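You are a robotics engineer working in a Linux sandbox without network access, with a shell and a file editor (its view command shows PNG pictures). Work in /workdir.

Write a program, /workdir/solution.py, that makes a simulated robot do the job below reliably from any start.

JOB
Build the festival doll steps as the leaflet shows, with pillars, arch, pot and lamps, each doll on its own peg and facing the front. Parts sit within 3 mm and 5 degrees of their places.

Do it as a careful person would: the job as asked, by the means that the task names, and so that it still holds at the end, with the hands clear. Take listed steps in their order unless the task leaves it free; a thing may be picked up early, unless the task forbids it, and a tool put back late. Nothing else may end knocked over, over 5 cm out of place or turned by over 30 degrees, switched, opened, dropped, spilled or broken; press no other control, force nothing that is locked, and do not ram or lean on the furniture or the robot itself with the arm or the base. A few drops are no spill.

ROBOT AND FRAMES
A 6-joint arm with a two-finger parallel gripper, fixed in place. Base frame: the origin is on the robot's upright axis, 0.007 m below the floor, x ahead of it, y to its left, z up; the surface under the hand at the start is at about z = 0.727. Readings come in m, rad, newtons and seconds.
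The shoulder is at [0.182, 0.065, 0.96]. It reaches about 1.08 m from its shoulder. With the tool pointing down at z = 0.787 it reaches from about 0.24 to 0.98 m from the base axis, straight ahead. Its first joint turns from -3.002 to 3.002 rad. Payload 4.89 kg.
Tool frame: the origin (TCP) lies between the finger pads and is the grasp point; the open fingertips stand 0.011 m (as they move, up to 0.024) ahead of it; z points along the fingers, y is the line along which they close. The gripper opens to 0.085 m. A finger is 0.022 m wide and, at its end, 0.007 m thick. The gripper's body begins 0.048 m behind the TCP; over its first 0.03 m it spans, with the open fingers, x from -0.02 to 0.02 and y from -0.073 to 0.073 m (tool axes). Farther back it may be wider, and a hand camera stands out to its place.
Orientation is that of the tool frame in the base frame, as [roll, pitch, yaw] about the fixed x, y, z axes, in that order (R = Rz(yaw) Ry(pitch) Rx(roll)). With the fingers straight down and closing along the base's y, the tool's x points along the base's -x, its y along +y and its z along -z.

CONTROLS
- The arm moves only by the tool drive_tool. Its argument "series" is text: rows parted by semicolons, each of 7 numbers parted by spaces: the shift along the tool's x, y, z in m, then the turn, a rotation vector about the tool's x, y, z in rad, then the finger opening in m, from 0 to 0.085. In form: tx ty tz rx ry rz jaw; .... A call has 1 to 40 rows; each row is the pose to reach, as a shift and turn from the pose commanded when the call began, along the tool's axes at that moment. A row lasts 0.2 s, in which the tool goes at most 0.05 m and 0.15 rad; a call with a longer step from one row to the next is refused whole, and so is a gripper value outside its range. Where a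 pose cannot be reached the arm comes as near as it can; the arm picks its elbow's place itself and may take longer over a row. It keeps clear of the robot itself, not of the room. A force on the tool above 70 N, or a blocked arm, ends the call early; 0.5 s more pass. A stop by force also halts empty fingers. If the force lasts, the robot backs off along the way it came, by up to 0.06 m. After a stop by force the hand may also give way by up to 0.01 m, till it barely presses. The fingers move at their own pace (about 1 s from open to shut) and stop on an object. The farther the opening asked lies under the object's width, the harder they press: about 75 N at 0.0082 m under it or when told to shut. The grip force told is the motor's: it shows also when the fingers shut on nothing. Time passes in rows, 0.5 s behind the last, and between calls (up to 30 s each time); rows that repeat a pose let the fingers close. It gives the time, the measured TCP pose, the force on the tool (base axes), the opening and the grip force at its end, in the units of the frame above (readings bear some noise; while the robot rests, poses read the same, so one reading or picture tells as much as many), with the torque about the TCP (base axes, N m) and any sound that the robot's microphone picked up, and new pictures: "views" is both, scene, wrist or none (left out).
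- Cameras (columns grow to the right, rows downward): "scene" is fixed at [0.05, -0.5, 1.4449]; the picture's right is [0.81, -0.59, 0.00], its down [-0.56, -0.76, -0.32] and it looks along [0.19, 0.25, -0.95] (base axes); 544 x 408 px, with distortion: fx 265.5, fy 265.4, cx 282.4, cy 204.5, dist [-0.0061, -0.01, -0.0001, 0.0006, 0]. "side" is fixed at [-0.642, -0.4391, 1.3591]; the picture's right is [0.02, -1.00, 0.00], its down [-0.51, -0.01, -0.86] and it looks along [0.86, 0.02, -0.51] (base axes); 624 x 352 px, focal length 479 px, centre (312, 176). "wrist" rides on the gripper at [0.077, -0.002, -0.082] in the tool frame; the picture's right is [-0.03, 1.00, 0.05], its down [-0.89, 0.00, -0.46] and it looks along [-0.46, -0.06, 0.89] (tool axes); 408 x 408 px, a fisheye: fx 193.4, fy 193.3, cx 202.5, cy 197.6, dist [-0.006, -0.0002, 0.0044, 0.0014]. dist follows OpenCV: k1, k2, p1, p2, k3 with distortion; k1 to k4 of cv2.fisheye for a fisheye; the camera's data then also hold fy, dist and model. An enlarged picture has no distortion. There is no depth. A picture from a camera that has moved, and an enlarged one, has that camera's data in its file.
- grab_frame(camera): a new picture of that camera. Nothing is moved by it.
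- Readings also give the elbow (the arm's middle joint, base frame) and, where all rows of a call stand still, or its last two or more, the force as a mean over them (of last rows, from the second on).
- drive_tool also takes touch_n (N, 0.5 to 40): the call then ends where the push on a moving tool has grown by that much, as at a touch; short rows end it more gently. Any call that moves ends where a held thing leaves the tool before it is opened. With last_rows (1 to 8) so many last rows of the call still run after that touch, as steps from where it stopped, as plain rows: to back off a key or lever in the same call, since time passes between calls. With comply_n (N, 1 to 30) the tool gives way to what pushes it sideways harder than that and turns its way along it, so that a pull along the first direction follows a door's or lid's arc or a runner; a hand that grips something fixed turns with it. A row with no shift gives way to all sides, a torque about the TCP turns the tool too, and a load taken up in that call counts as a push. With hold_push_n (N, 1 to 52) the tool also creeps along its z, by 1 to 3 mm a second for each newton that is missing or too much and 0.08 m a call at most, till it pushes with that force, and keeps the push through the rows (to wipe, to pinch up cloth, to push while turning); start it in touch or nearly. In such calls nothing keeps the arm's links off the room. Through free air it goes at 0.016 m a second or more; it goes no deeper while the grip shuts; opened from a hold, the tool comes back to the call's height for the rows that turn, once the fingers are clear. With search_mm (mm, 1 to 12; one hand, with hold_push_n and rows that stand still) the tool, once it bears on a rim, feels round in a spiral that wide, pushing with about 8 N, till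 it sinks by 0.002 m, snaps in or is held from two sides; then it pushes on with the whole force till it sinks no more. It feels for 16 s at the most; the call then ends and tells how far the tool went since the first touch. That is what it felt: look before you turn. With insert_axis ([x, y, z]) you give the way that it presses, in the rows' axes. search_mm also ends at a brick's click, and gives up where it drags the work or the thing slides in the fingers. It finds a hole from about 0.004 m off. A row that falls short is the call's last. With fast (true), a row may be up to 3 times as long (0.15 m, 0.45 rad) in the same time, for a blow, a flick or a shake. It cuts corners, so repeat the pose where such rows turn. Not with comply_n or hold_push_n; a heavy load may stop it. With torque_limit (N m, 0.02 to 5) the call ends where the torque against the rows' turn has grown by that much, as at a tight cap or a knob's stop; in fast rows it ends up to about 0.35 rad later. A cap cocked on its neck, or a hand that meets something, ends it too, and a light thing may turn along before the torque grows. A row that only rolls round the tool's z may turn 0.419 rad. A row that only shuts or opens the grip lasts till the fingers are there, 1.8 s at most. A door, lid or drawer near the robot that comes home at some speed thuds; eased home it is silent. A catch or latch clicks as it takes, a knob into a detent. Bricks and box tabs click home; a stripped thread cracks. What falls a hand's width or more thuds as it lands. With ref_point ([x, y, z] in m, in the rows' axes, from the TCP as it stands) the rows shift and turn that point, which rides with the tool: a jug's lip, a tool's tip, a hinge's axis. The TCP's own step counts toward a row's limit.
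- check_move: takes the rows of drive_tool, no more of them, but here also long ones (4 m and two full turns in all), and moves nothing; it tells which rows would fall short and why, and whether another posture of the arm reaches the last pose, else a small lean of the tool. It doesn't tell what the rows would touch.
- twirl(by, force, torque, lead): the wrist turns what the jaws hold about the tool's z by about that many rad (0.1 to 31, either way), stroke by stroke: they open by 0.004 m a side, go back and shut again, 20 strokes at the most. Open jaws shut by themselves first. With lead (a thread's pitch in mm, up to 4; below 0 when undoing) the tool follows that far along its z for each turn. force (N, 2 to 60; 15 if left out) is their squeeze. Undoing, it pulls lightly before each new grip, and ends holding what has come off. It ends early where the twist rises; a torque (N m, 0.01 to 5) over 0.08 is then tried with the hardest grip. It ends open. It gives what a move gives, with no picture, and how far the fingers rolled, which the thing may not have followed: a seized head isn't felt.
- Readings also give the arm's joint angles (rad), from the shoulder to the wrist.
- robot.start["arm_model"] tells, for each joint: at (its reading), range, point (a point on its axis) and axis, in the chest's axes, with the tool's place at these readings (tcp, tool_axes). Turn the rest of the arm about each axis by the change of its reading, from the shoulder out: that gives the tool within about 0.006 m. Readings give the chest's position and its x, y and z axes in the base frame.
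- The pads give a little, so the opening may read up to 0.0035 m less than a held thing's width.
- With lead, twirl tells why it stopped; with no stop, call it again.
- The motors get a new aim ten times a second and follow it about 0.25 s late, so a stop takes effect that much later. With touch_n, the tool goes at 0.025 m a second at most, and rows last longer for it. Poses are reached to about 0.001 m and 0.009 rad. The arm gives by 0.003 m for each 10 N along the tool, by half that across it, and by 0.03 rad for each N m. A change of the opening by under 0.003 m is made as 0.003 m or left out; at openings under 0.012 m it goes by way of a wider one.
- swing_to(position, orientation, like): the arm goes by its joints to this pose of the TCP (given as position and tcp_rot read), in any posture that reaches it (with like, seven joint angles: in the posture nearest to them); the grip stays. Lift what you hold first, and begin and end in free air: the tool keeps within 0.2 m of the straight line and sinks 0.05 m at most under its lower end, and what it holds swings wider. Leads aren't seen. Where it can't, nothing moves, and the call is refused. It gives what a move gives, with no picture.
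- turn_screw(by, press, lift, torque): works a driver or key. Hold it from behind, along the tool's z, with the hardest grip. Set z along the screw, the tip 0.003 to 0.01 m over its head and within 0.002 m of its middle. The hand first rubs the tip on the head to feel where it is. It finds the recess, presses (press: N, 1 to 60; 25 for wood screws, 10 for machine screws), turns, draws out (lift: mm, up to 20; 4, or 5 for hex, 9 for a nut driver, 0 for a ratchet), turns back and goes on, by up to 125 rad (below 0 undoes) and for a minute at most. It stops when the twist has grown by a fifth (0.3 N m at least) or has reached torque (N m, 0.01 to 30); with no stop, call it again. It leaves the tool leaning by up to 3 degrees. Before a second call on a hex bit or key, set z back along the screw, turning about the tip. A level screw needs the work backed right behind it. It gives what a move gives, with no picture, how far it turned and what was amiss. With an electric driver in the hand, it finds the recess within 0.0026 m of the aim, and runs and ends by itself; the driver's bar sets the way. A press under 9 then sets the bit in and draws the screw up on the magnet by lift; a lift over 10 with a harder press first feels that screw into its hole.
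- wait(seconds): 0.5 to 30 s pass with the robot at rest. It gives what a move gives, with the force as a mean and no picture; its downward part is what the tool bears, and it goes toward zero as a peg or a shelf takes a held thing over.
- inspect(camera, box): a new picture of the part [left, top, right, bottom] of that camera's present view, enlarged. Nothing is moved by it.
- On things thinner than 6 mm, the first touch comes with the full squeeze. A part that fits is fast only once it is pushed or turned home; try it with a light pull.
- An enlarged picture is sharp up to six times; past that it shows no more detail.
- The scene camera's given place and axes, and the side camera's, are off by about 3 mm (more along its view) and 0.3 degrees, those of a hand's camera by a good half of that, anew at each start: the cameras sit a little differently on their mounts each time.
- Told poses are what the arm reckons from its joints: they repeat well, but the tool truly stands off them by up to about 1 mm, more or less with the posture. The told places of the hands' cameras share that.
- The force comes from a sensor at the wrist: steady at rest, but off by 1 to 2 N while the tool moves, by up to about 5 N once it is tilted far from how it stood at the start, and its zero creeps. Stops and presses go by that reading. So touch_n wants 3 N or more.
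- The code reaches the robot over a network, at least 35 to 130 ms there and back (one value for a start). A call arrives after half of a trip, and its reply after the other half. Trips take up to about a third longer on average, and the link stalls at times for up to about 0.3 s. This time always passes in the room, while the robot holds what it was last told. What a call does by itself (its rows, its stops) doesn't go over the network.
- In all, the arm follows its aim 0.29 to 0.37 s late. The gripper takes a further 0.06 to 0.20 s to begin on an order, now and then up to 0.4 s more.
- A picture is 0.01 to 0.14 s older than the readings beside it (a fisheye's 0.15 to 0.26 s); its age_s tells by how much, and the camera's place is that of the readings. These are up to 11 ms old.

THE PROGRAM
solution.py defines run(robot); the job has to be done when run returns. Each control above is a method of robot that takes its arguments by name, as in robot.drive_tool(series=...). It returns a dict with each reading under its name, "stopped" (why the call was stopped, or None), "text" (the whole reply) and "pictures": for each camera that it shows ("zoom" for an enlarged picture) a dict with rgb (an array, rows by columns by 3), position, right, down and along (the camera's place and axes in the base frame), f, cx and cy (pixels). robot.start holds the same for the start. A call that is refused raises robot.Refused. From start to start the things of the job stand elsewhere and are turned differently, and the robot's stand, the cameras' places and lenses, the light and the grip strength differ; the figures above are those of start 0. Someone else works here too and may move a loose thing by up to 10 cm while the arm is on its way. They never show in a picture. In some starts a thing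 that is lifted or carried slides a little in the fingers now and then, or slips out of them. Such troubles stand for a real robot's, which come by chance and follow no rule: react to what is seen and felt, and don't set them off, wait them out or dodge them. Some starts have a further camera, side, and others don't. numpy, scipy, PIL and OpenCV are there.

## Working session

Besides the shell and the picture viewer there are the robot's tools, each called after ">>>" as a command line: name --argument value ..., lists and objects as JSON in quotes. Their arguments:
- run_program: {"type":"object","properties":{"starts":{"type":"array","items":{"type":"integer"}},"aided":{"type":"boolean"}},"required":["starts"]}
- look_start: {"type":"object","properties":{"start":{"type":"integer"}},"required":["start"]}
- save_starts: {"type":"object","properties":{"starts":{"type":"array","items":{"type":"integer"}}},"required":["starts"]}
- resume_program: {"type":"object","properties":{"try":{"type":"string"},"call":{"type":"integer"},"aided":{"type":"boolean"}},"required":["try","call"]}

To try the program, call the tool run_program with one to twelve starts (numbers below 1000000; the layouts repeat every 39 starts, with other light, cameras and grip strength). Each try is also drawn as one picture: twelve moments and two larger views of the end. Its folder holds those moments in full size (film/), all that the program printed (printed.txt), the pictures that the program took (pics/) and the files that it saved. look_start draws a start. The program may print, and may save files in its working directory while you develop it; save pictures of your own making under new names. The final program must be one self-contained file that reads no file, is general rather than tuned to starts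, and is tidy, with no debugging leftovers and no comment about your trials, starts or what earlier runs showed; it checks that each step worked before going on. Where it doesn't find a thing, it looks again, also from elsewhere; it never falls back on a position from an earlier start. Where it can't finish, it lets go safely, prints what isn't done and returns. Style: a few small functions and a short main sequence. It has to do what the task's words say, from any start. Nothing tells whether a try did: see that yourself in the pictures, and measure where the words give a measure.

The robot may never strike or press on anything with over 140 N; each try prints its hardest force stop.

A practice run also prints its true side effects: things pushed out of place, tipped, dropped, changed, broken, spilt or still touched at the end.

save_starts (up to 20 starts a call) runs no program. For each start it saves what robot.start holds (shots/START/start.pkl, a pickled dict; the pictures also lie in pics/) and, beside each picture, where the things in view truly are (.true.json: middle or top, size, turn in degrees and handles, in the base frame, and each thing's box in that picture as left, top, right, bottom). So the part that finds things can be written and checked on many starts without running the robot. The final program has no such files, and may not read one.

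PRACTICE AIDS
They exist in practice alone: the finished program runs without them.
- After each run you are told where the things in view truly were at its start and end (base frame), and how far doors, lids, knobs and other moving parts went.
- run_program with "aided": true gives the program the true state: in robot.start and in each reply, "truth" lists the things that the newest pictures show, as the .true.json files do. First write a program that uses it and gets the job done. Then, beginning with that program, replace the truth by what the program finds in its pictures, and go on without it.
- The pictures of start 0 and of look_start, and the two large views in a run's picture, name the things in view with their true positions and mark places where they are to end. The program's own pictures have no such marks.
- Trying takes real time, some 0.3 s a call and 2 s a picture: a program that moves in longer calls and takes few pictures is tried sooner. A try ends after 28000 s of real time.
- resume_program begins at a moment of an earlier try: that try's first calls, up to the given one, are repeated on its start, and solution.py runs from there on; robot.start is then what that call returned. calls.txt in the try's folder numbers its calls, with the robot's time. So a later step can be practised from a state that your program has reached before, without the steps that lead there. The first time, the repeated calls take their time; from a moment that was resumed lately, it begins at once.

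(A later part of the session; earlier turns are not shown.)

```bash
cd /workdir && cat src/b_shapes.py src/c_kit.py
```

```text
# ---------------------------------------------------------------- shapes

def ray_box(box, points, eye):
    """The stretch of each line from a point (0) to the eye (1) that lies in the box."""
    ends = (box[:, None] - points) / (eye - points + 1e-9)
    return np.maximum(ends.min(0).max(1), 0), np.minimum(ends.max(0).min(1), 1)


def box_gap(box, points):
    return norm(np.maximum(np.maximum(box[0] - points, points - box[1]), 0), axis=-1)


def block(x0, x1, y0, y1, z0, z1):
    return np.sort(np.array([[x0, y0, z0], [x1, y1, z1]], float), axis=0)


def box_skin(box, step=6.0):
    axes = [np.linspace(a, b, int((b - a) / step) + 2) for a, b in box.T]
    grid = np.stack(np.meshgrid(*axes), -1).reshape(-1, 3)
    return grid[np.isclose(grid[:, None], box).any((1, 2))]


class Lathe:
    """An upright turned piece; its profile is rows of (z, radius, colour of the band below)."""

    def __init__(self, rows, at=(0, 0, 0)):
        self.at = np.array(at, float)
        self.z, self.r = np.array([row[:2] for row in rows], float).T
        self.colours = np.array([row[2] for row in rows[1:]])
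        self.slope = unit(np.stack([np.diff(self.z), np.diff(self.r)], 1))
        self.box = block(-self.r.max(), self.r.max(), -self.r.max(), self.r.max(), self.z[0], self.z[-1]) + self.at

    def levels(self, step):
        """Band number, z and radius at even steps along the profile."""
        run = np.r_[0, np.cumsum(np.hypot(np.diff(self.z), np.diff(self.r)))]
        at = np.arange(step / 2, run[-1], step)
        return np.searchsorted(run, at) - 1, np.interp(at, run, self.z), np.interp(at, run, self.r)

    def circles(self, z, r, step):
        """Points round these circles: circle number, point, outward direction."""
        counts = np.maximum(2 * np.pi * r / step, 4).astype(int) // 2 * 2
        which = np.repeat(np.arange(len(r)), counts)
        out = toward(np.concatenate([(np.arange(n) + 0.5) * 2 * np.pi / n for n in counts]))
        return which, self.at + out * r[which, None] + UP * z[which, None], out

    def skin(self, step):
        band, z, r = self.levels(step)
        which, points, out = self.circles(z, r, step)
        band = band[which]
        return points, out * self.slope[band, :1] - UP * self.slope[band, 1:], self.colours[band]

    def edges(self, eye):
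        """Rims, colour borders and the two flanks as seen from the eye: points and tangents."""
        below, above = np.vstack([[0, 1], self.slope]), np.vstack([self.slope, [0, -1]])
        marked = ((below * above).sum(1) < 0.6) | np.r_[False, self.colours[1:] != self.colours[:-1], False]
        which, rims, out = self.circles(self.z, self.r, 1.5)
        faces = [((out * s[which, :1] - UP * s[which, 1:]) * (eye - rims)).sum(1) > 0 for s in (below, above)]
        keep = ((faces[0] != faces[1]) | (marked[which] & faces[0])) & (self.r[which] > 0.5)
        points, tangents = [rims[keep]], [np.cross(UP, out[keep])]
        band, z, r = self.levels(1.3)
        to_eye, (dz, dr) = eye - self.at, self.slope[band].T
        cos = (r + dr * (to_eye[2] - z) / (dz + 1e-9)) / (norm(to_eye[:2]) + 1e-9)
        ok = abs(cos) < 0.93
        for sign in (-1, 1):
            out = toward(np.arctan2(to_eye[1], to_eye[0]) + sign * np.arccos(cos[ok]))
            points.append(self.at + out * r[ok, None] + UP * z[ok, None])
            tangents.append(out * dr[ok, None] + UP * dz[ok, None])
        return np.vstack(points), np.vstack(tangents)

    def hides(self, points, eye):
        t0, t1 = ray_box(self.box, points, eye)
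        hit = t0 < t1
        t = np.linspace(t0[hit], t1[hit], 24)[..., None]
        p = points[hit] * (1 - t) + eye * t - self.at
        inside = np.hypot(p[..., 0], p[..., 1]) < np.interp(p[..., 2], self.z, self.r) - 0.2
        hit[hit] = (inside & (p[..., 2] < self.z[-1] - 0.1)).any(0)
        return hit


class Shape:
    """A rigid thing: the lines that show on it, and the boxes and turned pieces that fill it."""

    def __init__(self, lines=(), boxes=(), lathes=()):
        self.boxes, self.lathes = list(boxes), list(lathes)
        self.solids = self.boxes + [lathe.box for lathe in self.lathes]
        self.box = np.array([np.min(self.solids, (0, 1)), np.max(self.solids, (0, 1))])
        points, tangents = [np.empty((0, 3))], [np.empty((0, 3))]
        for line in lines:
            for a, b in zip(np.array(line[:-1], float), np.array(line[1:], float)):
                n = max(1, int(norm(b - a) / 2.5))
                points.append(a + np.outer((np.arange(n) + 0.5) / n, b - a))
                tangents.append(np.tile(unit(b - a), (n, 1)))
        self.drawn = np.vstack(points), np.vstack(tangents)

    @cached_property
    def cloud(self):
        return np.vstack([box_skin(b) for b in self.boxes] + [lathe.skin(3.5)[0] for lathe in self.lathes])

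    @cached_property
    def corners(self):
        return np.vstack([box_skin(b, np.inf) for b in self.solids])

    def gap(self, points):
        """How near the points come, counted up to 30 mm."""
        near = points[box_gap(self.box, points) < 30]
        return min(box_gap(box, near).min(initial=30) for box in self.solids)

    def hides(self, points, eye):
        hidden = np.zeros(len(points), bool)
        if np.less(*ray_box(self.box, points, eye)).any():
            for box in self.boxes:
                hidden |= np.less(*ray_box(box + [[0.05], [-0.05]], points, eye))
            for lathe in self.lathes:
                hidden |= lathe.hides(points, eye)
        return hidden

    def edges(self, eye):
        points, tangents = map(np.vstack, zip(self.drawn, *(lathe.edges(eye) for lathe in self.lathes)))
        seen = ~self.hides(points, eye)
        return points[seen], tangents[seen]


def ring(x, y, z, r, n=20):
    return (x, y, z) + r / np.cos(np.pi / n) * toward(np.linspace(0, 2 * np.pi, n + 1))


def frame(x, y, z, half_x, half_y):
    return [(x + i * half_x, y + j * half_y, z) for i, j in ((1, 1), (1, -1), (-1, -1), (-1, 1), (1, 1))]


def faces(outline, half):
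    """An outline in x and z, drawn on both faces of a plate."""
    return [[(x, y, z) for x, z in outline] for y in (-half, half)]


def plate(outline, half):
    return faces(outline + outline[:1], half) + [[(x, -half, z), (x, half, z)] for x, z in outline]


def bar(half_x, half_y, height):
    return plate([(-half_x, 0), (half_x, 0), (half_x, height), (-half_x, height)], half_y)


def peg(x, y, z, height, r):
    return Lathe([(0, r, ""), (height - 2, r, "wood"), (height, r - 1.2, "wood"), (height + 0.01, 0, "wood")], (x, y, z))


# ---------------------------------------------------------------- the kit and the hand (x is a part's front)

PLINTH_TOP, SLOT_DEPTH, SLOT_X, SPAN, LAMP_X, LAMP_Y = 18, 12, -17.5, 95, 82, 60
STEPS = ((50, 42), (0, 82), (-50, 122))
TREAD_TOP, DOLL_PITCH, PILLAR_TOP = 10, 55, 88


class Doll(Shape):
    def __init__(self, dress, band, radius, neck, hat=None, height=None):
        self.head = neck + 8.5
        rows = [(0, radius, ""), (1.5, radius, dress), (4.5, radius, band), (11, radius, dress),
                (0.625 * neck, 10, dress), (neck - 5, 11, dress), (neck, 4.8, dress)]
        for angle in np.arange(-45, 31 if hat else 91, 15):
            r = 9.4 if angle < -30 else 9.7
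            rows.append((self.head + r * np.sin(angle * DEG), r * np.cos(angle * DEG), "head"))
        if hat:
            rows += [(self.head + 8, 9, "head"), (height, 2, hat), (height + 0.01, 0, hat)]
        super().__init__(lathes=[Lathe(rows)])


def make_kit():
    stairs = [(-75, 0), (75, 0)] + [(x + dx, z) for x, z in STEPS for dx in (25, -25)]
    crest = [(80 * np.cos(a), 12 + 34 * np.sin(a)) for a in np.linspace(0, np.pi, 15)]
    trim = faces([(-108, 2.5), (108, 2.5), (108, 7.5), (-108, 7.5), (-108, 2.5)], 24)
    return {
        "plinth": Shape(bar(107.5, 120, PLINTH_TOP) + [frame(SLOT_X, y, PLINTH_TOP, 75.5, 5.5) for y in (-SPAN, SPAN)],
                        [block(-107.5, 107.5, -120, 120, 0, PLINTH_TOP)],
                        [peg(LAMP_X, y, PLINTH_TOP, 8, 3.3) for y in (-LAMP_Y, LAMP_Y)]),
        "side": Shape(plate(stairs, 5), [block(-75, x + 25, -5, 5, 0, z) for x, z in STEPS],
                      [peg(x, 0, z, height, 3) for (x, z), height in zip(STEPS, (9, 9, 28))]),
        "tread": Shape(bar(110, 24, TREAD_TOP) + trim + [ring(x, 0, TREAD_TOP, 3.8) for x in (-SPAN, SPAN)],
                       [block(-110, 110, -24, 24, 0, TREAD_TOP)],
                       [peg(k * DOLL_PITCH, 0, TREAD_TOP, 8, 3.3) for k in (-1, 0, 1)]),
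        "arch": Shape(bar(108, 9, 12) + faces(crest, 6) + [ring(x, 0, 12, 3.8) for x in (-SPAN, SPAN)],
                      [block(-108, 108, -9, 9, 0, 12)] + [block(-x, x, -6, 6, 0, z) for x, z in crest[1:7]]),
        "pillar": Shape(lathes=[Lathe([(z, r, "gold") for z, r in (
            (0, 11), (12.3, 11), (20, 8), (40.8, 8), (45.7, 10), (50.6, 8), (76, 8), (82, 11), (PILLAR_TOP, 11),
            (PILLAR_TOP + 0.01, 3), (95, 3), (97, 1.8), (97.01, 0))])]),
        "lamp": Shape(lathes=[Lathe([(z, r, "brass") for z, r in (
            (0, 12), (9, 12), (13, 6), (24, 6), (29, 12), (32, 12), (32.01, 2.5), (37.4, 3.9), (46, 0))])]),
        "pot": Shape(lathes=[Lathe([
            (0, 10.7, ""), (11.2, 16, "mirror"), (21.1, 16, "mirror"), (29.4, 7.8, "silver"), (34.5, 11.6, "mirror"),
            (34.6, 7.6, "silver"), (43, 16.5, "leaf"), (43.1, 9.8, "leaf"), (46.3, 9.4, "bud"), (54, 6.9, "bud"),
            (61, 0, "bud")])]),
        "red": Doll("red", "gold", 13, 39, "gold", 67.5),
        "green": Doll("green", "gold", 14, 37, "gold", 62.5),
        "blue": Doll("blue", "white", 13, 37, "white", 59.5),
        "yellow": Doll("yellow", "red", 13, 37, "red", 59.5),
        "pink": Doll("pink", "gold", 14, 39),
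        "orange": Doll("orange", "green", 14, 37),
        "white": Doll("white", "red", 15, 31),
        "purple": Doll("purple", "gold", 15, 31),
    }


KIT = make_kit()
COUNTS = {"side": 2, "tread": 3, "pillar": 2, "lamp": 2}
RACK = Shape(boxes=[block(-85, 85, a, b, 0, 12) for a, b in ((-44, -33), (-19, 19), (33, 44))])
LEAFLET_ROOM = Shape(boxes=[block(-250, 450, -1, 0, 0, 320)])


def fingertips(opening):
    """How far the fingertips stand ahead of the TCP at an opening, both in mm."""
    return np.sqrt(57 ** 2 - (opening / 2 - 6) ** 2) - 32.7


@cache
def hand_shape(opening, camera=False):
    half, tip = opening / 2, fingertips(opening)
    boxes = [block(-20, 20, -42, 42, -48, -100), block(-38, 38, -38, 38, -100, -210),
             block(-55, -30, -20, 20, -84, -124)]
    if camera:
        boxes += [block(56, 104, -22, 22, -76, -125), block(30, 90, -20, 20, -100, -150)]
    for s in (-1, 1):
        boxes += [block(-11, 11, s * half, s * (half + 7), tip, tip - 38),
                  block(-8, 8, s * half, s * (half + 14), tip - 6, tip - 38),
                  block(-14, 14, s * half, s * (half + 15), tip - 36, tip - 44),
                  block(-14, 14, s * half, s * (half + 34), tip - 43, tip - 58),
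                  block(-19, 19, s * min(half, 12), s * (half + 42), tip - 58, -55),
                  block(-20, 20, 0, s * 71, -52, -90)]
    return Shape(boxes=boxes)
```

```bash
cd /workdir && cat src/d_see.py src/e_find.py dev/hook.py
```

```text
# ---------------------------------------------------------------- fitting models to pictures

class Body:
    """A shape at a pose; size is the metres that one of the shape's units measures."""

    def __init__(self, shape, T=None, size=MM):
        self.shape, self.T, self.size = shape, T, size

    def outer(self, points):
        return apply(self.T, np.asarray(points) * self.size)

    def inner(self, points):
        return apply(inverse(self.T), points) / self.size

    def hides(self, points, eye):
        return self.shape.hides(self.inner(points), self.inner(eye))


class View:
    """An enlarged (pinhole) picture; lens holds the corrections to the camera's told place, axes and focus."""

    def __init__(self, picture, lens=None, hand=None):
        self.rgb = cv2.GaussianBlur(picture["rgb"].astype(np.float32), (0, 0), 0.7)
        self.told = np.eye(4)
        axes = np.stack([picture[k] for k in ("right", "down", "along")], 1)
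        self.told[:3, :3], self.told[:3, 3] = Rotation.from_matrix(axes).as_matrix(), picture["position"]
        self.told_f, self.centre, self.hand = picture["f"], np.array([picture["cx"], picture["cy"]]) - 0.5, hand
        self.correct(np.zeros(7) if lens is None else lens)

    def correct(self, lens):
        self.T = self.told @ moved(np.eye(4), lens[:3], lens[3:6])
        self.f, self.eye = self.told_f * (1 + lens[6]), self.T[:3, 3]

    def project(self, points):
        c = (points - self.eye) @ self.T[:3, :3]
        return self.centre + self.f * c[..., :2] / np.maximum(c[..., 2:], 1e-3)

    def shows(self, points, others=()):
        uv = self.project(points)
        seen = ((uv > 3) & (uv < np.array(self.rgb.shape[1::-1]) - 4)).all(-1)
        for body in [*others, self.hand]:
            if body is not None and seen.any():
                seen[seen] = ~body.hides(points[seen], self.eye)
        return seen


def sample(image, uv):
    """The image's values at an array of pixel positions."""
    flat = np.asarray(uv, np.float32).reshape(-1, 2)
    rows = np.pad(flat, ((0, 1024 - len(flat) % 1024), (0, 0))).reshape(-1, 1024, 2)
    out = cv2.remap(image, rows, None, cv2.INTER_LINEAR, borderMode=cv2.BORDER_REPLICATE)
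    return out.reshape(-1, *image.shape[2:])[:len(flat)].reshape(*np.shape(uv)[:-1], *image.shape[2:])


def edges_across(view, uv, normal, reach):
    """For each point, the places along its normal (in pixels) where the colour jumps, and how plainly."""
    steps = np.arange(-reach - 2, reach + 3)
    line = uv[:, None] + steps[:, None] * normal[:, None]
    along = normal[:, None, ::-1] * [1, -1]
    colour = sum(sample(view.rgb, line + k * along) for k in (-1.5, 0, 1.5)) / 3
    jump = norm(colour[:, 2:] - colour[:, :-2], axis=-1)
    a, b, c = jump[:, :-2], jump[:, 1:-1], jump[:, 2:]
    peak = (b > a) & (b >= c)
    contrast = b / (colour[:, 2:-2].max(-1) + 40)
    places = steps[2:-2] + peak * 0.5 * (c - a) / np.maximum(2 * b - a - c, 1e-6)
    return places, peak * contrast ** 2 / (contrast ** 2 + 0.08 ** 2)


class Traces:
    """A body's visible edges in one view, with the picture's edges beside them (in m)."""

    def __init__(self, body, view, others, reach):
        points, tangents = body.shape.edges(body.inner(view.eye))
        seen = view.shows(body.outer(points), others)
        self.view, self.points = view, points[seen]
        there = body.outer(self.points)
        self.uv = view.project(there)
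        self.normal = unit(view.project(body.outer(self.points + tangents[seen])) - self.uv)[:, ::-1] * [1, -1]
        self.pixel = ((there - view.eye) @ view.T[:3, 2]) ** 2 / norm(there - view.eye, axis=1) / view.f
        if len(there):
            pixels = int(np.clip(reach / np.median(self.pixel), 3, 60))
            places, self.plain = edges_across(view, self.uv, self.normal, pixels)
            self.places = places * self.pixel[:, None]

    def shifts(self, body):
        return ((self.view.project(body.outer(self.points)) - self.uv) * self.normal).sum(1) * self.pixel

    def pull(self, shifts, slack):
        """Where the nearby edges draw each point, and how surely (0 to 1)."""
        slack = np.maximum(slack, 0.6 * self.pixel)[:, None]
        w = self.plain * np.exp(-0.5 * ((self.places - shifts[:, None]) / slack) ** 2)
        total = w.sum(1) + 1e-12
        return (w * self.places).sum(1) / total, 1.25 * total / (total + 0.25)


def leeway(across, up, tip, turn):
    """A spread for fit, from mm and degrees."""
    return [across * MM, across * MM, up * MM, tip * DEG, tip * DEG, turn * DEG]


def fit(body, views, spread, reach=4 * MM, others=(), lens=None):
    """Lays the body's edges on those in the views and returns the share of them that are there.

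    spread tells how far each figure may be off: x, y, z and three turns in the body's axes, then, when
    the camera is being calibrated, the body's size and the seven figures of the lens.
    """
    spread = np.array(spread, float)
    spread[5] *= bool(body.shape.boxes)
    T, size, first_lens = body.T, body.size, np.copy(lens)
    free = np.eye(len(spread))[spread > 0] * spread

    def take(x):
        d = x @ free
        body.T = T @ moved(np.eye(4), d[:3], d[3:6])
        if lens is not None:
            body.size, lens[:] = size * (1 + d[6]), first_lens + d[7:]
            for view in views:
                view.correct(lens)

    x, sure = np.zeros(len(free)), [0.0]
    for wide, narrow in ((reach / 2, reach / 6), (reach / 5, 0.3 * MM), (0.4 * MM, 0.25 * MM)):
        traces = [t for t in (Traces(body, view, others, 2.5 * wide) for view in views) if len(t.points)]
        if sum(len(t.points) for t in traces) < 25:
            return 0.0
        slopes = []
        for step in np.eye(len(x)) * 0.01:
            take(x + step)
            slopes.append([t.shifts(body) / 0.01 for t in traces])
        slopes = [np.stack(s, 1) for s in zip(*slopes)]
        J, dx = np.vstack(slopes), np.zeros(len(x))
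        for slack in np.geomspace(wide, narrow, 10):
            goal, sure = map(np.concatenate, zip(*(t.pull(s @ dx, slack) for t, s in zip(traces, slopes))))
            JW = J.T * sure / (2.5 * slack) ** 2
            dx = np.linalg.solve(JW @ J + np.eye(len(x)), JW @ goal - x)
        x = x + dx
        take(x)
    return float(np.mean(sure))


# ---------------------------------------------------------------- finding things

TABLE_Z, MAT, KIT_SIZE = 0.73, np.array([0.77, 0.32]), 0.96 * MM
PALETTE = {
    "red": (128, 47, 51), "green": (48, 88, 54), "blue": (44, 58, 94), "yellow": (125, 98, 46),
    "pink": (124, 65, 88), "orange": (128, 65, 47), "white": (160, 148, 140), "purple": (77, 52, 90),
    "gold": (145, 112, 58), "brass": (160, 130, 75), "silver": (125, 112, 105), "mirror": (58, 62, 80),
    "leaf": (50, 100, 65), "bud": (120, 82, 56), "head": (52, 46, 44)}


def tone(rgb):
    """Two hues and the brightness, on a log scale."""
    c = np.log(np.asarray(rgb, np.float32) + 12)
    return np.stack([c[..., 0] - c[..., 1], c[..., 2] - c[..., 1], c.max(-1)], -1)


def mat_likeness(rgb):
    red, blue, _ = np.moveaxis(tone(rgb), -1, 0)
    return np.clip((blue - red) / 0.2, 0, 1) * (red < 0.08) * (blue > -0.05)


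def coat(body, view, others, step):
    """The points of a turned part that face the camera: own place, colour name, colour seen."""
    points, normals, names = body.shape.lathes[0].skin(step)
    eye = body.inner(view.eye)
    seen = (unit(eye - points) * normals).sum(1) > 0.3
    seen[seen] = ~body.shape.hides(points[seen], eye) & view.shows(body.outer(points[seen]), others)
    return points[seen], names[seen], sample(view.rgb, view.project(body.outer(points[seen])))


def colour_match(body, views, others):
    _, names, rgb = map(np.concatenate, zip(*(coat(body, view, others, 3.0) for view in views)))
    if len(names) < 20:
        return 0.0
    off = (tone(rgb) - tone([PALETTE[name] for name in names])) / (0.2, 0.24, 0.5)
    return float(np.mean(1 / (1 + (off ** 2).sum(1) / 6) ** 3))


class Survey:
    """A patch of the table, seen in some views, in which shapes are sought at all places and turns."""

    def __init__(self, views, T, extent, cell=1.5 * MM):
        self.views, self.T, self.cell, self.fields = views, T, cell, {}
        x, y = np.meshgrid(*(np.arange(-e / 2, e / 2, cell) for e in extent))
        self.grid = apply(T, np.stack([x, y, 0 * x], -1)).astype(np.float32)
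        self.padded = [fft.next_fast_len(n + 64) for n in x.shape]

    def mean(self, height, measure):
        """A measure of the pictures as they look from above at a height, averaged over the views."""
        points, total, count = self.grid + np.float32(height * UP), 0, 0
        for view in self.views:
            seen = view.shows(points[::4, ::4]).repeat(4, 0).repeat(4, 1)[:len(points), :points.shape[1]]
            total, count = total + seen * measure(sample(view.rgb, view.project(points))), count + seen
        return total / np.maximum(count, 1)

    def bare_spots(self):
        bare = ndimage.median_filter(self.mean(0, mat_likeness), 3) > 0.3
        return self.grid[::10, ::10][ndimage.distance_transform_edt(bare)[::10, ::10] * self.cell > 0.022]

    def field(self, level):
        """The spectrum of the edge directions at a height in mm."""
        def directions(rgb):
            g = cv2.Sobel(rgb, -1, 1, 0) + 1j * cv2.Sobel(rgb, -1, 0, 1)
            g = (g * g).sum(-1) / (4 * (rgb.mean(-1) + 50)) ** 2
            return g / (abs(g) + 0.12 ** 2)

        if level not in self.fields:
            self.fields[level] = fft.fft2(self.mean(level * MM, directions).astype(np.complex64), self.padded)
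        return self.fields[level]

    def sweep(self, body, rest, yaws, count):
        """The likeliest poses of a body that lies as rest tells, each with a score."""
        lying = Body(body.shape, rest, body.size)
        points, tangents = body.shape.edges(lying.inner(100 * UP))
        points, tangents = lying.outer(points), tangents @ rest[:3, :3].T
        level = abs(tangents[:, 2]) < 0.6
        spot, way = points[level, :2] @ [1, 1j] / self.cell, unit(tangents[level, :2]) @ [1j, -1]
        heights = np.round(points[level, 2] / (4 * MM)) * 4
        rows, columns = self.grid.shape[:2]
        best, turn = np.zeros((2, rows, columns), np.float32)
        for yaw in yaws:
            at, spectrum = np.round(spot * np.exp(1j * yaw)), 0
            for height in np.unique(heights):
                stencil, k = np.zeros(self.padded, np.complex64), heights == height
                np.add.at(stencil, (at[k].imag.astype(int), at[k].real.astype(int)), way[k] ** 2 * np.exp(2j * yaw))
                spectrum = spectrum + self.field(height) * fft.fft2(stencil).conj()
            score = fft.ifft2(spectrum).real[:rows, :columns] / len(spot)
            turn[score > best], best = yaw, np.maximum(best, score)
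        peaks = np.argwhere((best == ndimage.maximum_filter(best, int(0.02 / self.cell))) & (best > 0.08))
        peaks = sorted(map(tuple, peaks), key=lambda k: -best[k])[:count]
        return [(best[k], pose(self.grid[k], heading(self.T) + turn[k]) @ rest) for k in peaks]


def find_mat(views):
    """The rough pose of the blue mat, with x along it, and how well it stands out."""
    survey = Survey(views, pose((0.3, 0, TABLE_Z)), (1.8, 2.2), 0.01)
    blue = survey.mean(0, mat_likeness).astype(np.float32)
    y, x = np.mgrid[-0.5:0.505:0.01, -0.5:0.505:0.01]
    found = []
    for yaw in np.arange(0, np.pi, 2 * DEG):
        p = (x + 1j * y) * np.exp(-1j * yaw)
        out = np.maximum(abs(p.real) - MAT[0] / 2, abs(p.imag) - MAT[1] / 2)
        inside, around = (out < 0) & (out > -0.07), (out > 0) & (out < 0.04)
        score = cv2.filter2D(blue, -1, inside / inside.sum() - around / around.sum(), borderType=cv2.BORDER_CONSTANT)
        found.append((score.max(), pose(survey.grid.reshape(-1, 3)[score.argmax()], yaw)))
    return max(found, key=lambda f: f[0])


def find_facing(doll, views, others):
    """Turns a doll's pose about its axis so that its face and eyes match the views; returns how well they do."""
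    radius = 9.4
    yaw, z = np.meshgrid(np.arange(0, 360, 0.25) * DEG, np.arange(-2.5, 4.9, 0.25))
    arc, head = abs(wrap(yaw)) * radius, toward(yaw) * np.sqrt(radius ** 2 - z ** 2)[..., None] + UP * z[..., None]
    face = np.clip(np.min([13 - arc, 4.15 - z, np.hypot(arc - 3.85, z - 0.5) - 1.3], 0) / 0.4, -1, 1)
    score, total, points = np.zeros(yaw.shape[1]), 1, head + UP * doll.shape.head
    for view in views:
        twin = Body(doll.shape, doll.T, doll.size)
        fit(twin, [view], leeway(0.5, 0, 1, 0), MM, others)
        weight = np.maximum((unit(twin.inner(view.eye) - points) * unit(head)).sum(-1) - 0.35, 0)
        weight *= view.shows(twin.outer(points), others)
        if weight.any():
            light = tone(sample(view.rgb, view.project(twin.outer(points))))[..., 2]
            skin = np.clip((light - np.percentile(light[weight > 0], 4) - 0.4) / 0.3, -1, 1) * weight
            score, total = score + fft.irfft((fft.rfft(skin) * fft.rfft(face).conj()).sum(0)), total + weight.sum()
    doll.T = doll.T @ pose(yaw=yaw[0, score.argmax()])
    return float(score.max() / total)




# ======== development logging
import pickle as _pk, time as _tm, sys as _sys, traceback as _tb
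_log=open('log.txt','w',buffering=1); _S=dict(clock=0,calls=0,views=0,b=None); _t0=_tm.time(); _rec=open('rec.pkl','wb')
def L(*a): print('%d/%.0f'%(_S['calls'],_S['clock']),*a,file=_log)
def _f(v,k=1): return '['+' '.join('%.*f'%(k,x) for x in np.ravel(v))+']'
def _d(A,B):
    D=inverse(A)@B; return _f(D[:3,3]/MM)+_f(turn_between(np.eye(4),D)/DEG)
_vi=View.__init__
def _nvi(s,p,lens=None,hand=None):
    _vi(s,p,lens,hand); s.n=_S['views']=_S['views']+1
    if hand is not None:
        b=_S['b']; q={k:v for k,v in p.items() if k!='rgb'}; q['png']=cv2.imencode('.png',p['rgb'])[1]
        _pk.dump(dict(n=s.n,p=q,lens=lens.copy(),T=hand.T,w=b.arm.width,call=_S['calls'],truth=_S.get('truth'),by=_sys._getframe(2).f_code.co_name+'<'+_sys._getframe(3).f_code.co_name,mat=b.mat,rack=b.rack.T,size=b.plinth.size,
            hold=b.hold,held=b.parts.index(b.held) if b.held else None,parts=[(x.name,x.T,bool(x.seat)) for x in b.parts]),_rec); _rec.flush()
View.__init__=_nvi
_fit=fit
def fit(body,views,spread,*a,**k):
    T=body.T; q=_fit(body,views,spread,*a,**k); by=_sys._getframe(1).f_code.co_name
    if by=='measure_hold': _S['q'].append((q,body.T))
    elif by not in('candidates','check_loose','find_plinth') or (by=='check_loose' and q<0.5): L('  fit',by,getattr(body,'name','?'),[v.n for v in views][-3:],'q%.2f'%q,_d(T,body.T))
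    return q
_ff=find_facing
def find_facing(doll,views,others):
    T=doll.T; q=_ff(doll,views,others); L('  facing',doll.name,'q%.2f'%q,'d%.1f'%(heading(inverse(T)@doll.T)/DEG),'yaw %.1f'%(wrap(heading(doll.T)+np.pi/2)/DEG)); return q
_feel=Arm.feel
def _nfeel(s,goal,*a,**k):
    T=s.T; F=s.force; r=_feel(s,goal,*a,**k); _S['first']=s.T; by=_sys._getframe(1).f_code.co_name
    if r and by!='press': L('  feel',by,'%.1f'%((goal-T)[2,3]/MM),'went',_f((s.T-T)[:3,3]/MM),'F',_f(s.force-F))
    return r
Arm.feel=_nfeel
_press=Arm.press
def _npress(s,d):
    T=s.T; F=s.force; _press(s,d); seat=_sys._getframe(1).f_locals.get('seat'); b=_S['b']
    if seat: L('  insert from',_d(seat.pose(),T@b.hold),'first %.1f'%((inverse(seat.pose())@_S['first']@b.hold)[2,3]/MM),'to',_f((inverse(seat.pose())@s.T@b.hold)[:3,3]/MM),'F',_f(s.force-F))
    else: L('  press %.1f'%(d/MM),'went',_f((s.T-T)[:3,3]/MM))
Arm.press=_npress
_holds=Seat.holds
def _nholds(s,p):
    r=_holds(s,p)
    if norm((s.pose()-p.T)[:3,3])<0.03: L('SEATED' if r else 'NOT SEATED',p.name,_f((inverse(s.pose())@p.T)[:3,3]/MM),'tilt %.1f'%(tilt(p.T)/DEG),'turn %.1f'%(heading(inverse(s.pose())@p.T)/DEG))
    return r
Seat.holds=_nholds
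_pick=pick
def pick(b,p,G,w):
    L('PICK',p.name,_sys._getframe(1).f_code.co_name,'yaw %.0f lean %.0f'%(heading(G)/DEG,-np.arcsin(G[2,0])/DEG),_f(G[:3,3]/MM,0),'room %.1f'%(b.room(p.T@G,w+JAW_PLAY,b.cloud(p))/MM))
    _pick(b,p,G,w); L('  width %.1f'%(b.arm.width/p.size))
_mh=measure_hold
def measure_hold(b,*a):
    H=b.hold; _S['q']=[]; v=_mh(b,*a); Q=[q for q,T in _S['q'][::2]]
    L('  hold',b.held.name,[v.n],'q0 %.2f qz %.2f qf %.2f'%(Q[0],max(Q[1:7]),max(Q[7:])),'final q%.2f'%[q for q,T in _S['q'] if T is b.held.T][-1],_f((b.hold-H)[:3,3]/MM),_f(turn_between(H,b.hold)/DEG)); return v
_bi=Bench.__init__
def _nbi(s,r): _S['b']=s; _bi(s,r)
Bench.__init__=_nbi
def _ti(s,m): Exception.__init__(s,m); L('TROUBLE',m,'<'.join(f.name for f in _tb.extract_stack()[-2:-7:-1]))
Trouble.__init__=_ti
class _Rob:
    def __init__(s,r): s._r=r; s.start=r.start; s.Refused=r.Refused
    def __getattr__(s,n):
        def call(**k):
            o=getattr(s._r,n)(**k); _S['calls']+=1; _S['clock']=o.get('clock',_S['clock']); _S['truth']=o.get('truth')
            odd={a:b for a,b in o.items() if b and isinstance(b,str) and a!='text' and 'hardest' not in a and n!='inspect'}
            if odd and not(k.get('touch_n') and 'as much as was asked' in odd.get('stopped','') and len(odd)<3): L('  !',n,str(odd)[:230])
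            return o
        return call
_run=run
def run(robot):
    _run(_Rob(robot)); print('real %.0f s, cpu %.0f s, %d views'%(_tm.time()-_t0,_tm.process_time(),_S['views']))
```

```bash
cd /workdir && ls dev runs | head -120 | tr '\n' ' '; echo; cat dev/sum.py dev/ed.py dev/show.py dev/err.py py
```

```text
dev: base.py ed.py err.py face.py geom.py hook.py lib.py mont.py ortho0.py p1.py p2.py show.py sum.py t1.py t2.py t3.py t4.py tune.py util.py  runs: 003_start1 004_start1 005_start15 005_start2 005_start23 005_start30 005_start38 005_start40 006_start16 007_start16 008_start16 009_start0 009_start12 009_start17 009_start22 009_start3 009_start35 009_start5 009_start9 010_start3 011_start0 012_start0 012_start17 012_start19 012_start3 012_start31 012_start9 013_start9 014_start9 015_start9 016_start9 017_start16 017_start9 018_start16 018_start9 019_start0 019_start1 019_start16 019_start17 019_start35 019_start9 020_start35 021_start35 022_start100 022_start111 022_start41 022_start44 022_start48 022_start58 022_start64 022_start67 022_start74 022_start75 022_start85 022_start91 023_start41 024_start75 
import sys,re,glob
for d in sys.argv[1:]:
  for f in sorted(glob.glob(f'/workdir/runs/{d}/log.txt')):
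    out=[]
    for l in open(f):
        t=l.split()
        if 'PICK' in l: out.append('\n'*0+'| %s %s%s'%(t[0].split('/')[0],t[2],'' if t[3]=='put' else '('+t[3]+')'))
        elif 'insert from' in l: m=re.search(r'first (\S+) to \[\S+ \S+ (\S+)\]',l); out.append('.' if float(m[1])<2 else m[1]+'>'+m[2])
        elif ' feel ' in l: out.append('FEEL-'+t[2])
        elif 'NOT SEATED' in l: out.append('NOT'+l.split('NOT SEATED')[1].strip('\n').replace(t[3],''))
        elif 'TROUBLE' in l: out.append('TROUBLE@'+t[0].split('/')[0]+':'+' '.join(t[2:-1])[:90])
        elif '! drive' in l and 'as much as was asked' not in l: out.append('!'+l.split('! drive_tool')[1][:110].strip())
        elif ' hold ' in l:
            m=re.search(r'final q(\S+) \[(.*?)\] \[(.*?)\]',l); a=[abs(float(x)) for x in (m[2]+' '+m[3]).split()]
            if max(a)>2.5: out.append('slid[%s][%s]'%(m[2],m[3]))
    print('==',f.split('/')[-2],' '.join(out))
def sub(f,a,b):
    f='/workdir/src/'+f+'.py' if '/' not in f else f
    s=open(f).read(); assert s.count(a)==1,(f,a,s.count(a)); open(f,'w').write(s.replace(a,b,1))
def span(f,a,b,new):
    f='/workdir/src/'+f+'.py' if '/' not in f else f
    s=open(f).read(); i=s.index(a); j=s.index(b,i) if b else len(s); open(f,'w').write(s[:i]+new+s[j:])
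from dev.lib import *
def recs(run):
    f=open(glob.glob(f'/workdir/runs/{run}/rec.pkl')[0],'rb'); R={}
    while True:
        try: r=pickle.load(f)
        except EOFError: return R
        R[r['n']]=r
def rview(r):
    p=dict(r['p']); p['rgb']=cv2.imdecode(p['png'],1); return View(p,r['lens'],Body(hand_shape(round(r['w']/MM)),r['T']))
def rparts(r):
    return [Part(n,T,r['size']) for n,T,_ in r['parts']]
def rothers(r,P,*skip):
    return [b for b in [Body(RACK,r['rack'])]+P if b.T is not None and b not in skip]
if __name__=='__main__':
    R=recs(sys.argv[1]); ims=[]
    for a in sys.argv[2:]:
        n=int(a.rstrip('rn')); r=R[n]; v=rview(r); st=R.get(n+1,r) if a.endswith('n') else r
        im=draw(v,[] if a.endswith('r') else rothers(st,rparts(st)),1)
        cv2.putText(im,'%d %s'%(n,r['by']),(3,12),0,.4,(0,255,255)); ims.append(im)
    mont(ims,'/workdir/v/a.png',min(4,len(ims)))
from dev.show import *
def terr(r,name,T):
    """true - estimated centre, base frame, mm"""
    c=apply(T,KIT[name].box.mean(0)*r['size']); ts=[t for t in r['truth'] or [] if kind(t)==name and norm(t['centre']-c)<0.02]
    return (np.array(ts[0]['centre'])-c)/MM if ts else np.full(3,np.nan), (ts[0] if ts else None)
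if __name__=='__main__':
  np.set_printoptions(precision=1,suppress=True,floatmode='fixed',sign=' ')
  for run in sys.argv[1:]:
    R=recs(run); print('==',run,'lens',R[30]['lens'][:3]/MM,R[30]['lens'][3:6]/DEG)
    for n,r in R.items():
        if r['by'].startswith('insert') and not R[n-1]['by'].startswith('insert'):
            name,T,_=r['parts'][r['held']]; A=r['T'][:3,:3]; A=pose(yaw=heading(r['T']))[:3,:3]
            e0,_=terr(R[n-1],name,R[n-1]['parts'][r['held']][1]); e1,t=terr(r,name,T)
            seated=[(norm(Q[:3,3]-T[:3,3]+[0,0,.05]),m,Q) for m,Q,s in r['parts'] if (s or m=='plinth') and m in dict(side='plinth',lamp='plinth',tread='side',pillar='side',arch='pillar').get(name,'tread')]
            _,m,Q=min(seated,key=lambda s:s[0]); e2,_=terr(r,m,Q)
            if t: print('%3d %-6s'%(n,name),'table',e0@pose(yaw=heading(R[n-1]['T']))[:3,:3],'hand',e1@A,'tilt',t['tilt'],'bearer',e2@A)
#!/bin/sh
cd /workdir; PYTHONPATH=/workdir:$PYTHONPATH exec python3 "$@"
```

```bash
cd /workdir && ls runs/022_start75 runs/022_start75/film shots/36 shots/36/pics | head -50; python3 - <<'E'
import cv2,glob,numpy as np
ims=[]
for n in (36,2,0,9):
    for k in ('scene','side'):
        f=glob.glob(f'shots/{n}/pics/*{k}.png')
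        im=cv2.imread(f[0]) if f else np.zeros((352,624,3),np.uint8)
        ims.append(cv2.resize(im,(int(im.shape[1]*300/im.shape[0]),300)))
rows=[np.hstack(ims[i:i+4]) for i in (0,4)]
cv2.imwrite('v/a.png',np.vstack(rows))
E
```

```text
runs/022_start75:
calls.txt
film
film.png
log.txt
pics
printed.txt
rec.pkl
solution.py

runs/022_start75/film:
00_0s.png
01_25s.png
02_55s.png
03_108s.png
04_146s.png
05_175s.png
06_218s.png
07_256s.png
08_326s.png
09_413s.png
10_490s.png
11_578s.png

shots/36:
pics
start.pkl

shots/36/pics:
000_scene.json
000_scene.png
000_scene.true.json
000_side.json
000_side.png
000_side.true.json
000_wrist.json
000_wrist.png
000_wrist.true.json
```

View /workdir/v/a.png

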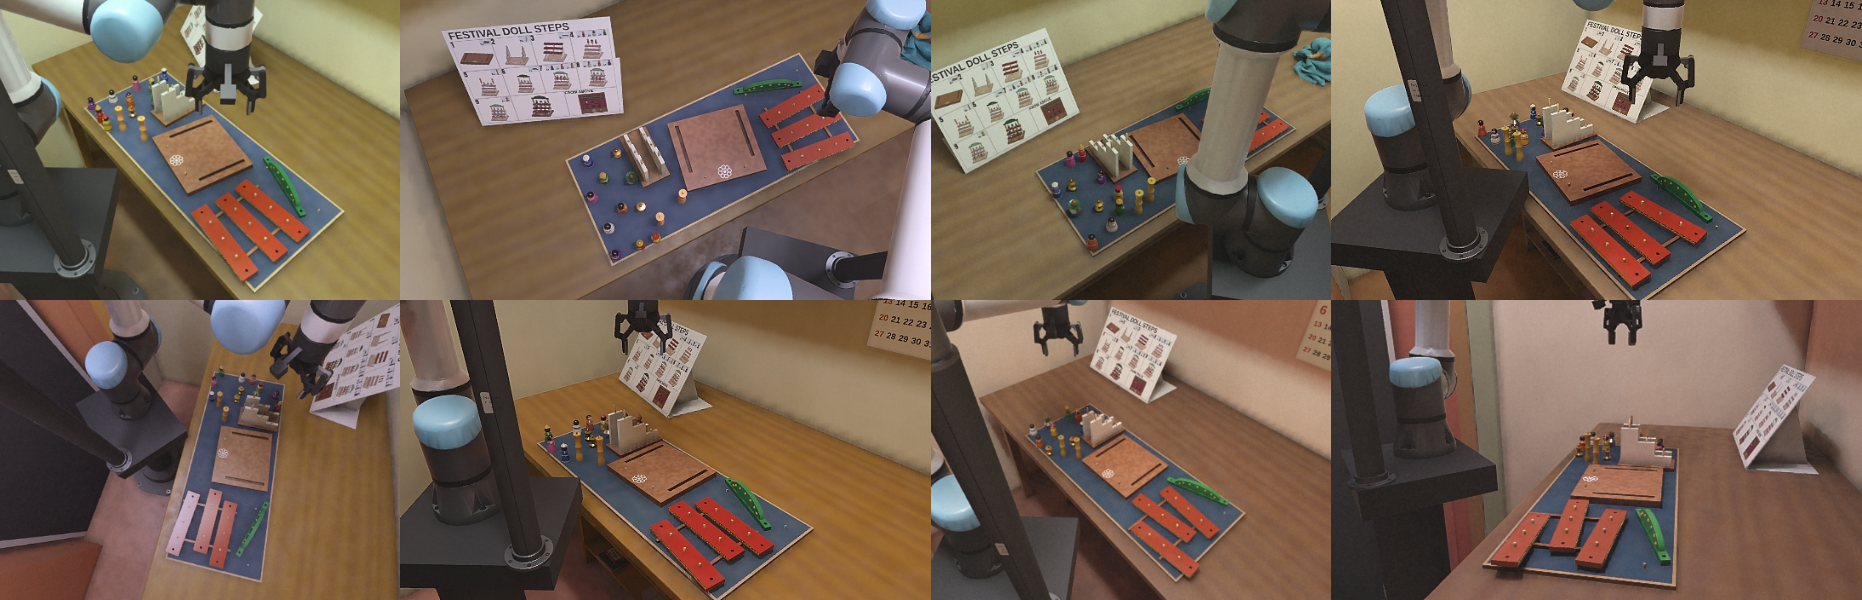

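```bash
cd /workdir && grep -n -B2 -A2 "arm stopped" runs/022_start41/log.txt | cut -c1-330 | head -12; grep -n "! drive" runs/022_start75/log.txt | cut -c1-300 | head -8; cat runs/023_start41/printed.txt | cut -c1-900 | head -20; cat runs/024_start75/printed.txt | cut -c1-900 | head -20; ls runs/024_start75 runs/024_start75/*/
```

```text
133-333/529 SEATED pillar [-0.1 0.5 -0.4] tilt 0.0 turn 0.1
134-335/533   ! drive_tool {'stopped': 'stopped in row 11: the arm was blocked (upper arm on something outside); the commanded pose is now the measured one', 'hardest press of base, trunk or arm so far': '77 N', 'stopped in row 11': 'the arm was blocked (up
135:335/533 TROUBLE the arm stopped: stopped in row 11: the arm was blocked (upper arm on something outside); the commanded pose is now the measured one go<watch<examine<put<build
136-336/535   ! drive_tool {'hardest press of base, trunk or arm so far': '77 N'}
137-338/538   ! drive_tool {'hardest press of base, trunk or arm so far': '77 N'}
138:339/561   ! drive_tool {'stopped': 'stopped in row 11: the arm was blocked; the commanded pose is now the measured one', 'stopped in row 11': 'the arm was blocked; the commanded pose is now the measured one'}
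140:340/563   ! drive_tool {'hardest press of base, trunk or arm so far': '55 N'}
141:342/566   ! drive_tool {'stopped': 'stopped in row 4: the arm was blocked; the commanded pose is now the measured one', 'hardest press of base, trunk or arm so far': '84 N', 'stopped in row 4': 'the arm was blocked; the commanded pose is now the measure
143:343/568   ! drive_tool {'hardest press of base, trunk or arm so far': '84 N'}
144:345/570   ! drive_tool {'stopped': 'stopped in row 5: the arm was blocked; the commanded pose is now the measured one', 'hardest press of base, trunk or arm so far': '84 N', 'stopped in row 5': 'the arm was blocked; the commanded pose is now the measure
146:346/573   ! drive_tool {'hardest press of base, trunk or arm so far': '84 N'}
147:348/576   ! drive_tool {'stopped': 'stopped in row 8: the arm was blocked (upper arm on something outside); the commanded pose is now the measured one', 'hardest press of base, trunk or arm so far': '94 N', 'stopped in row 8': 'the arm was blocked (uppe
149:349/578   ! drive_tool {'hardest press of base, trunk or arm so far': '94 N'}
[0.2529, -0.1192, 0.9961] [-3.136, 0.002, 2.828] [-1.185, -0.813, 0.0, 2.421, 1.611, 1.573, -0.871] [-0.05, 0.2879, 1.2518]
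[0.3099, -0.17, 1.0026] [-3.138, 0.002, 2.709] [-1.054, -0.524, 0.0, 2.309, 1.791, 1.573, -0.623] [-0.039, 0.188, 1.328]
runs/024_start75:
calls.txt
film
film.png
printed.txt
solution.py

runs/024_start75/film/:
00_0s.png
01_25s.png
02_55s.png
03_108s.png
04_134s.png
05_175s.png
06_207s.png
07_256s.png
08_309s.png
09_388s.png
10_464s.png
11_561s.png
```

```bash
cd /workdir && python3 - <<'E'
import cv2,json,glob,numpy as np
a=cv2.imread('runs/024_start75/film.png'); b=cv2.imread('runs/023_start41/film.png'); print(a.shape,b.shape)
ims=[cv2.imread(sorted(glob.glob(f'runs/{r}/film/*'))[-1]) for r in ('024_start75','023_start41')]
print([i.shape for i in ims])
cv2.imwrite('v/a.png',np.hstack(ims))
for n in (36,2):
    for f in sorted(glob.glob(f'shots/{n}/pics/000_s*[ed].json')):
        if 'true' not in f: print(f,json.load(open(f))['position'])
E
```

```text
(1000, 1280, 3) (1000, 1280, 3)
[(400, 640, 3), (400, 640, 3)]
shots/36/pics/000_scene.json [-0.4399, -0.454, 1.5496]
shots/36/pics/000_side.json [0.3251, -0.0148, 1.86]
shots/2/pics/000_scene.json [0.2997, 0.4485, 1.5757]
shots/2/pics/000_side.json [-0.5627, -0.4884, 1.3135]
```

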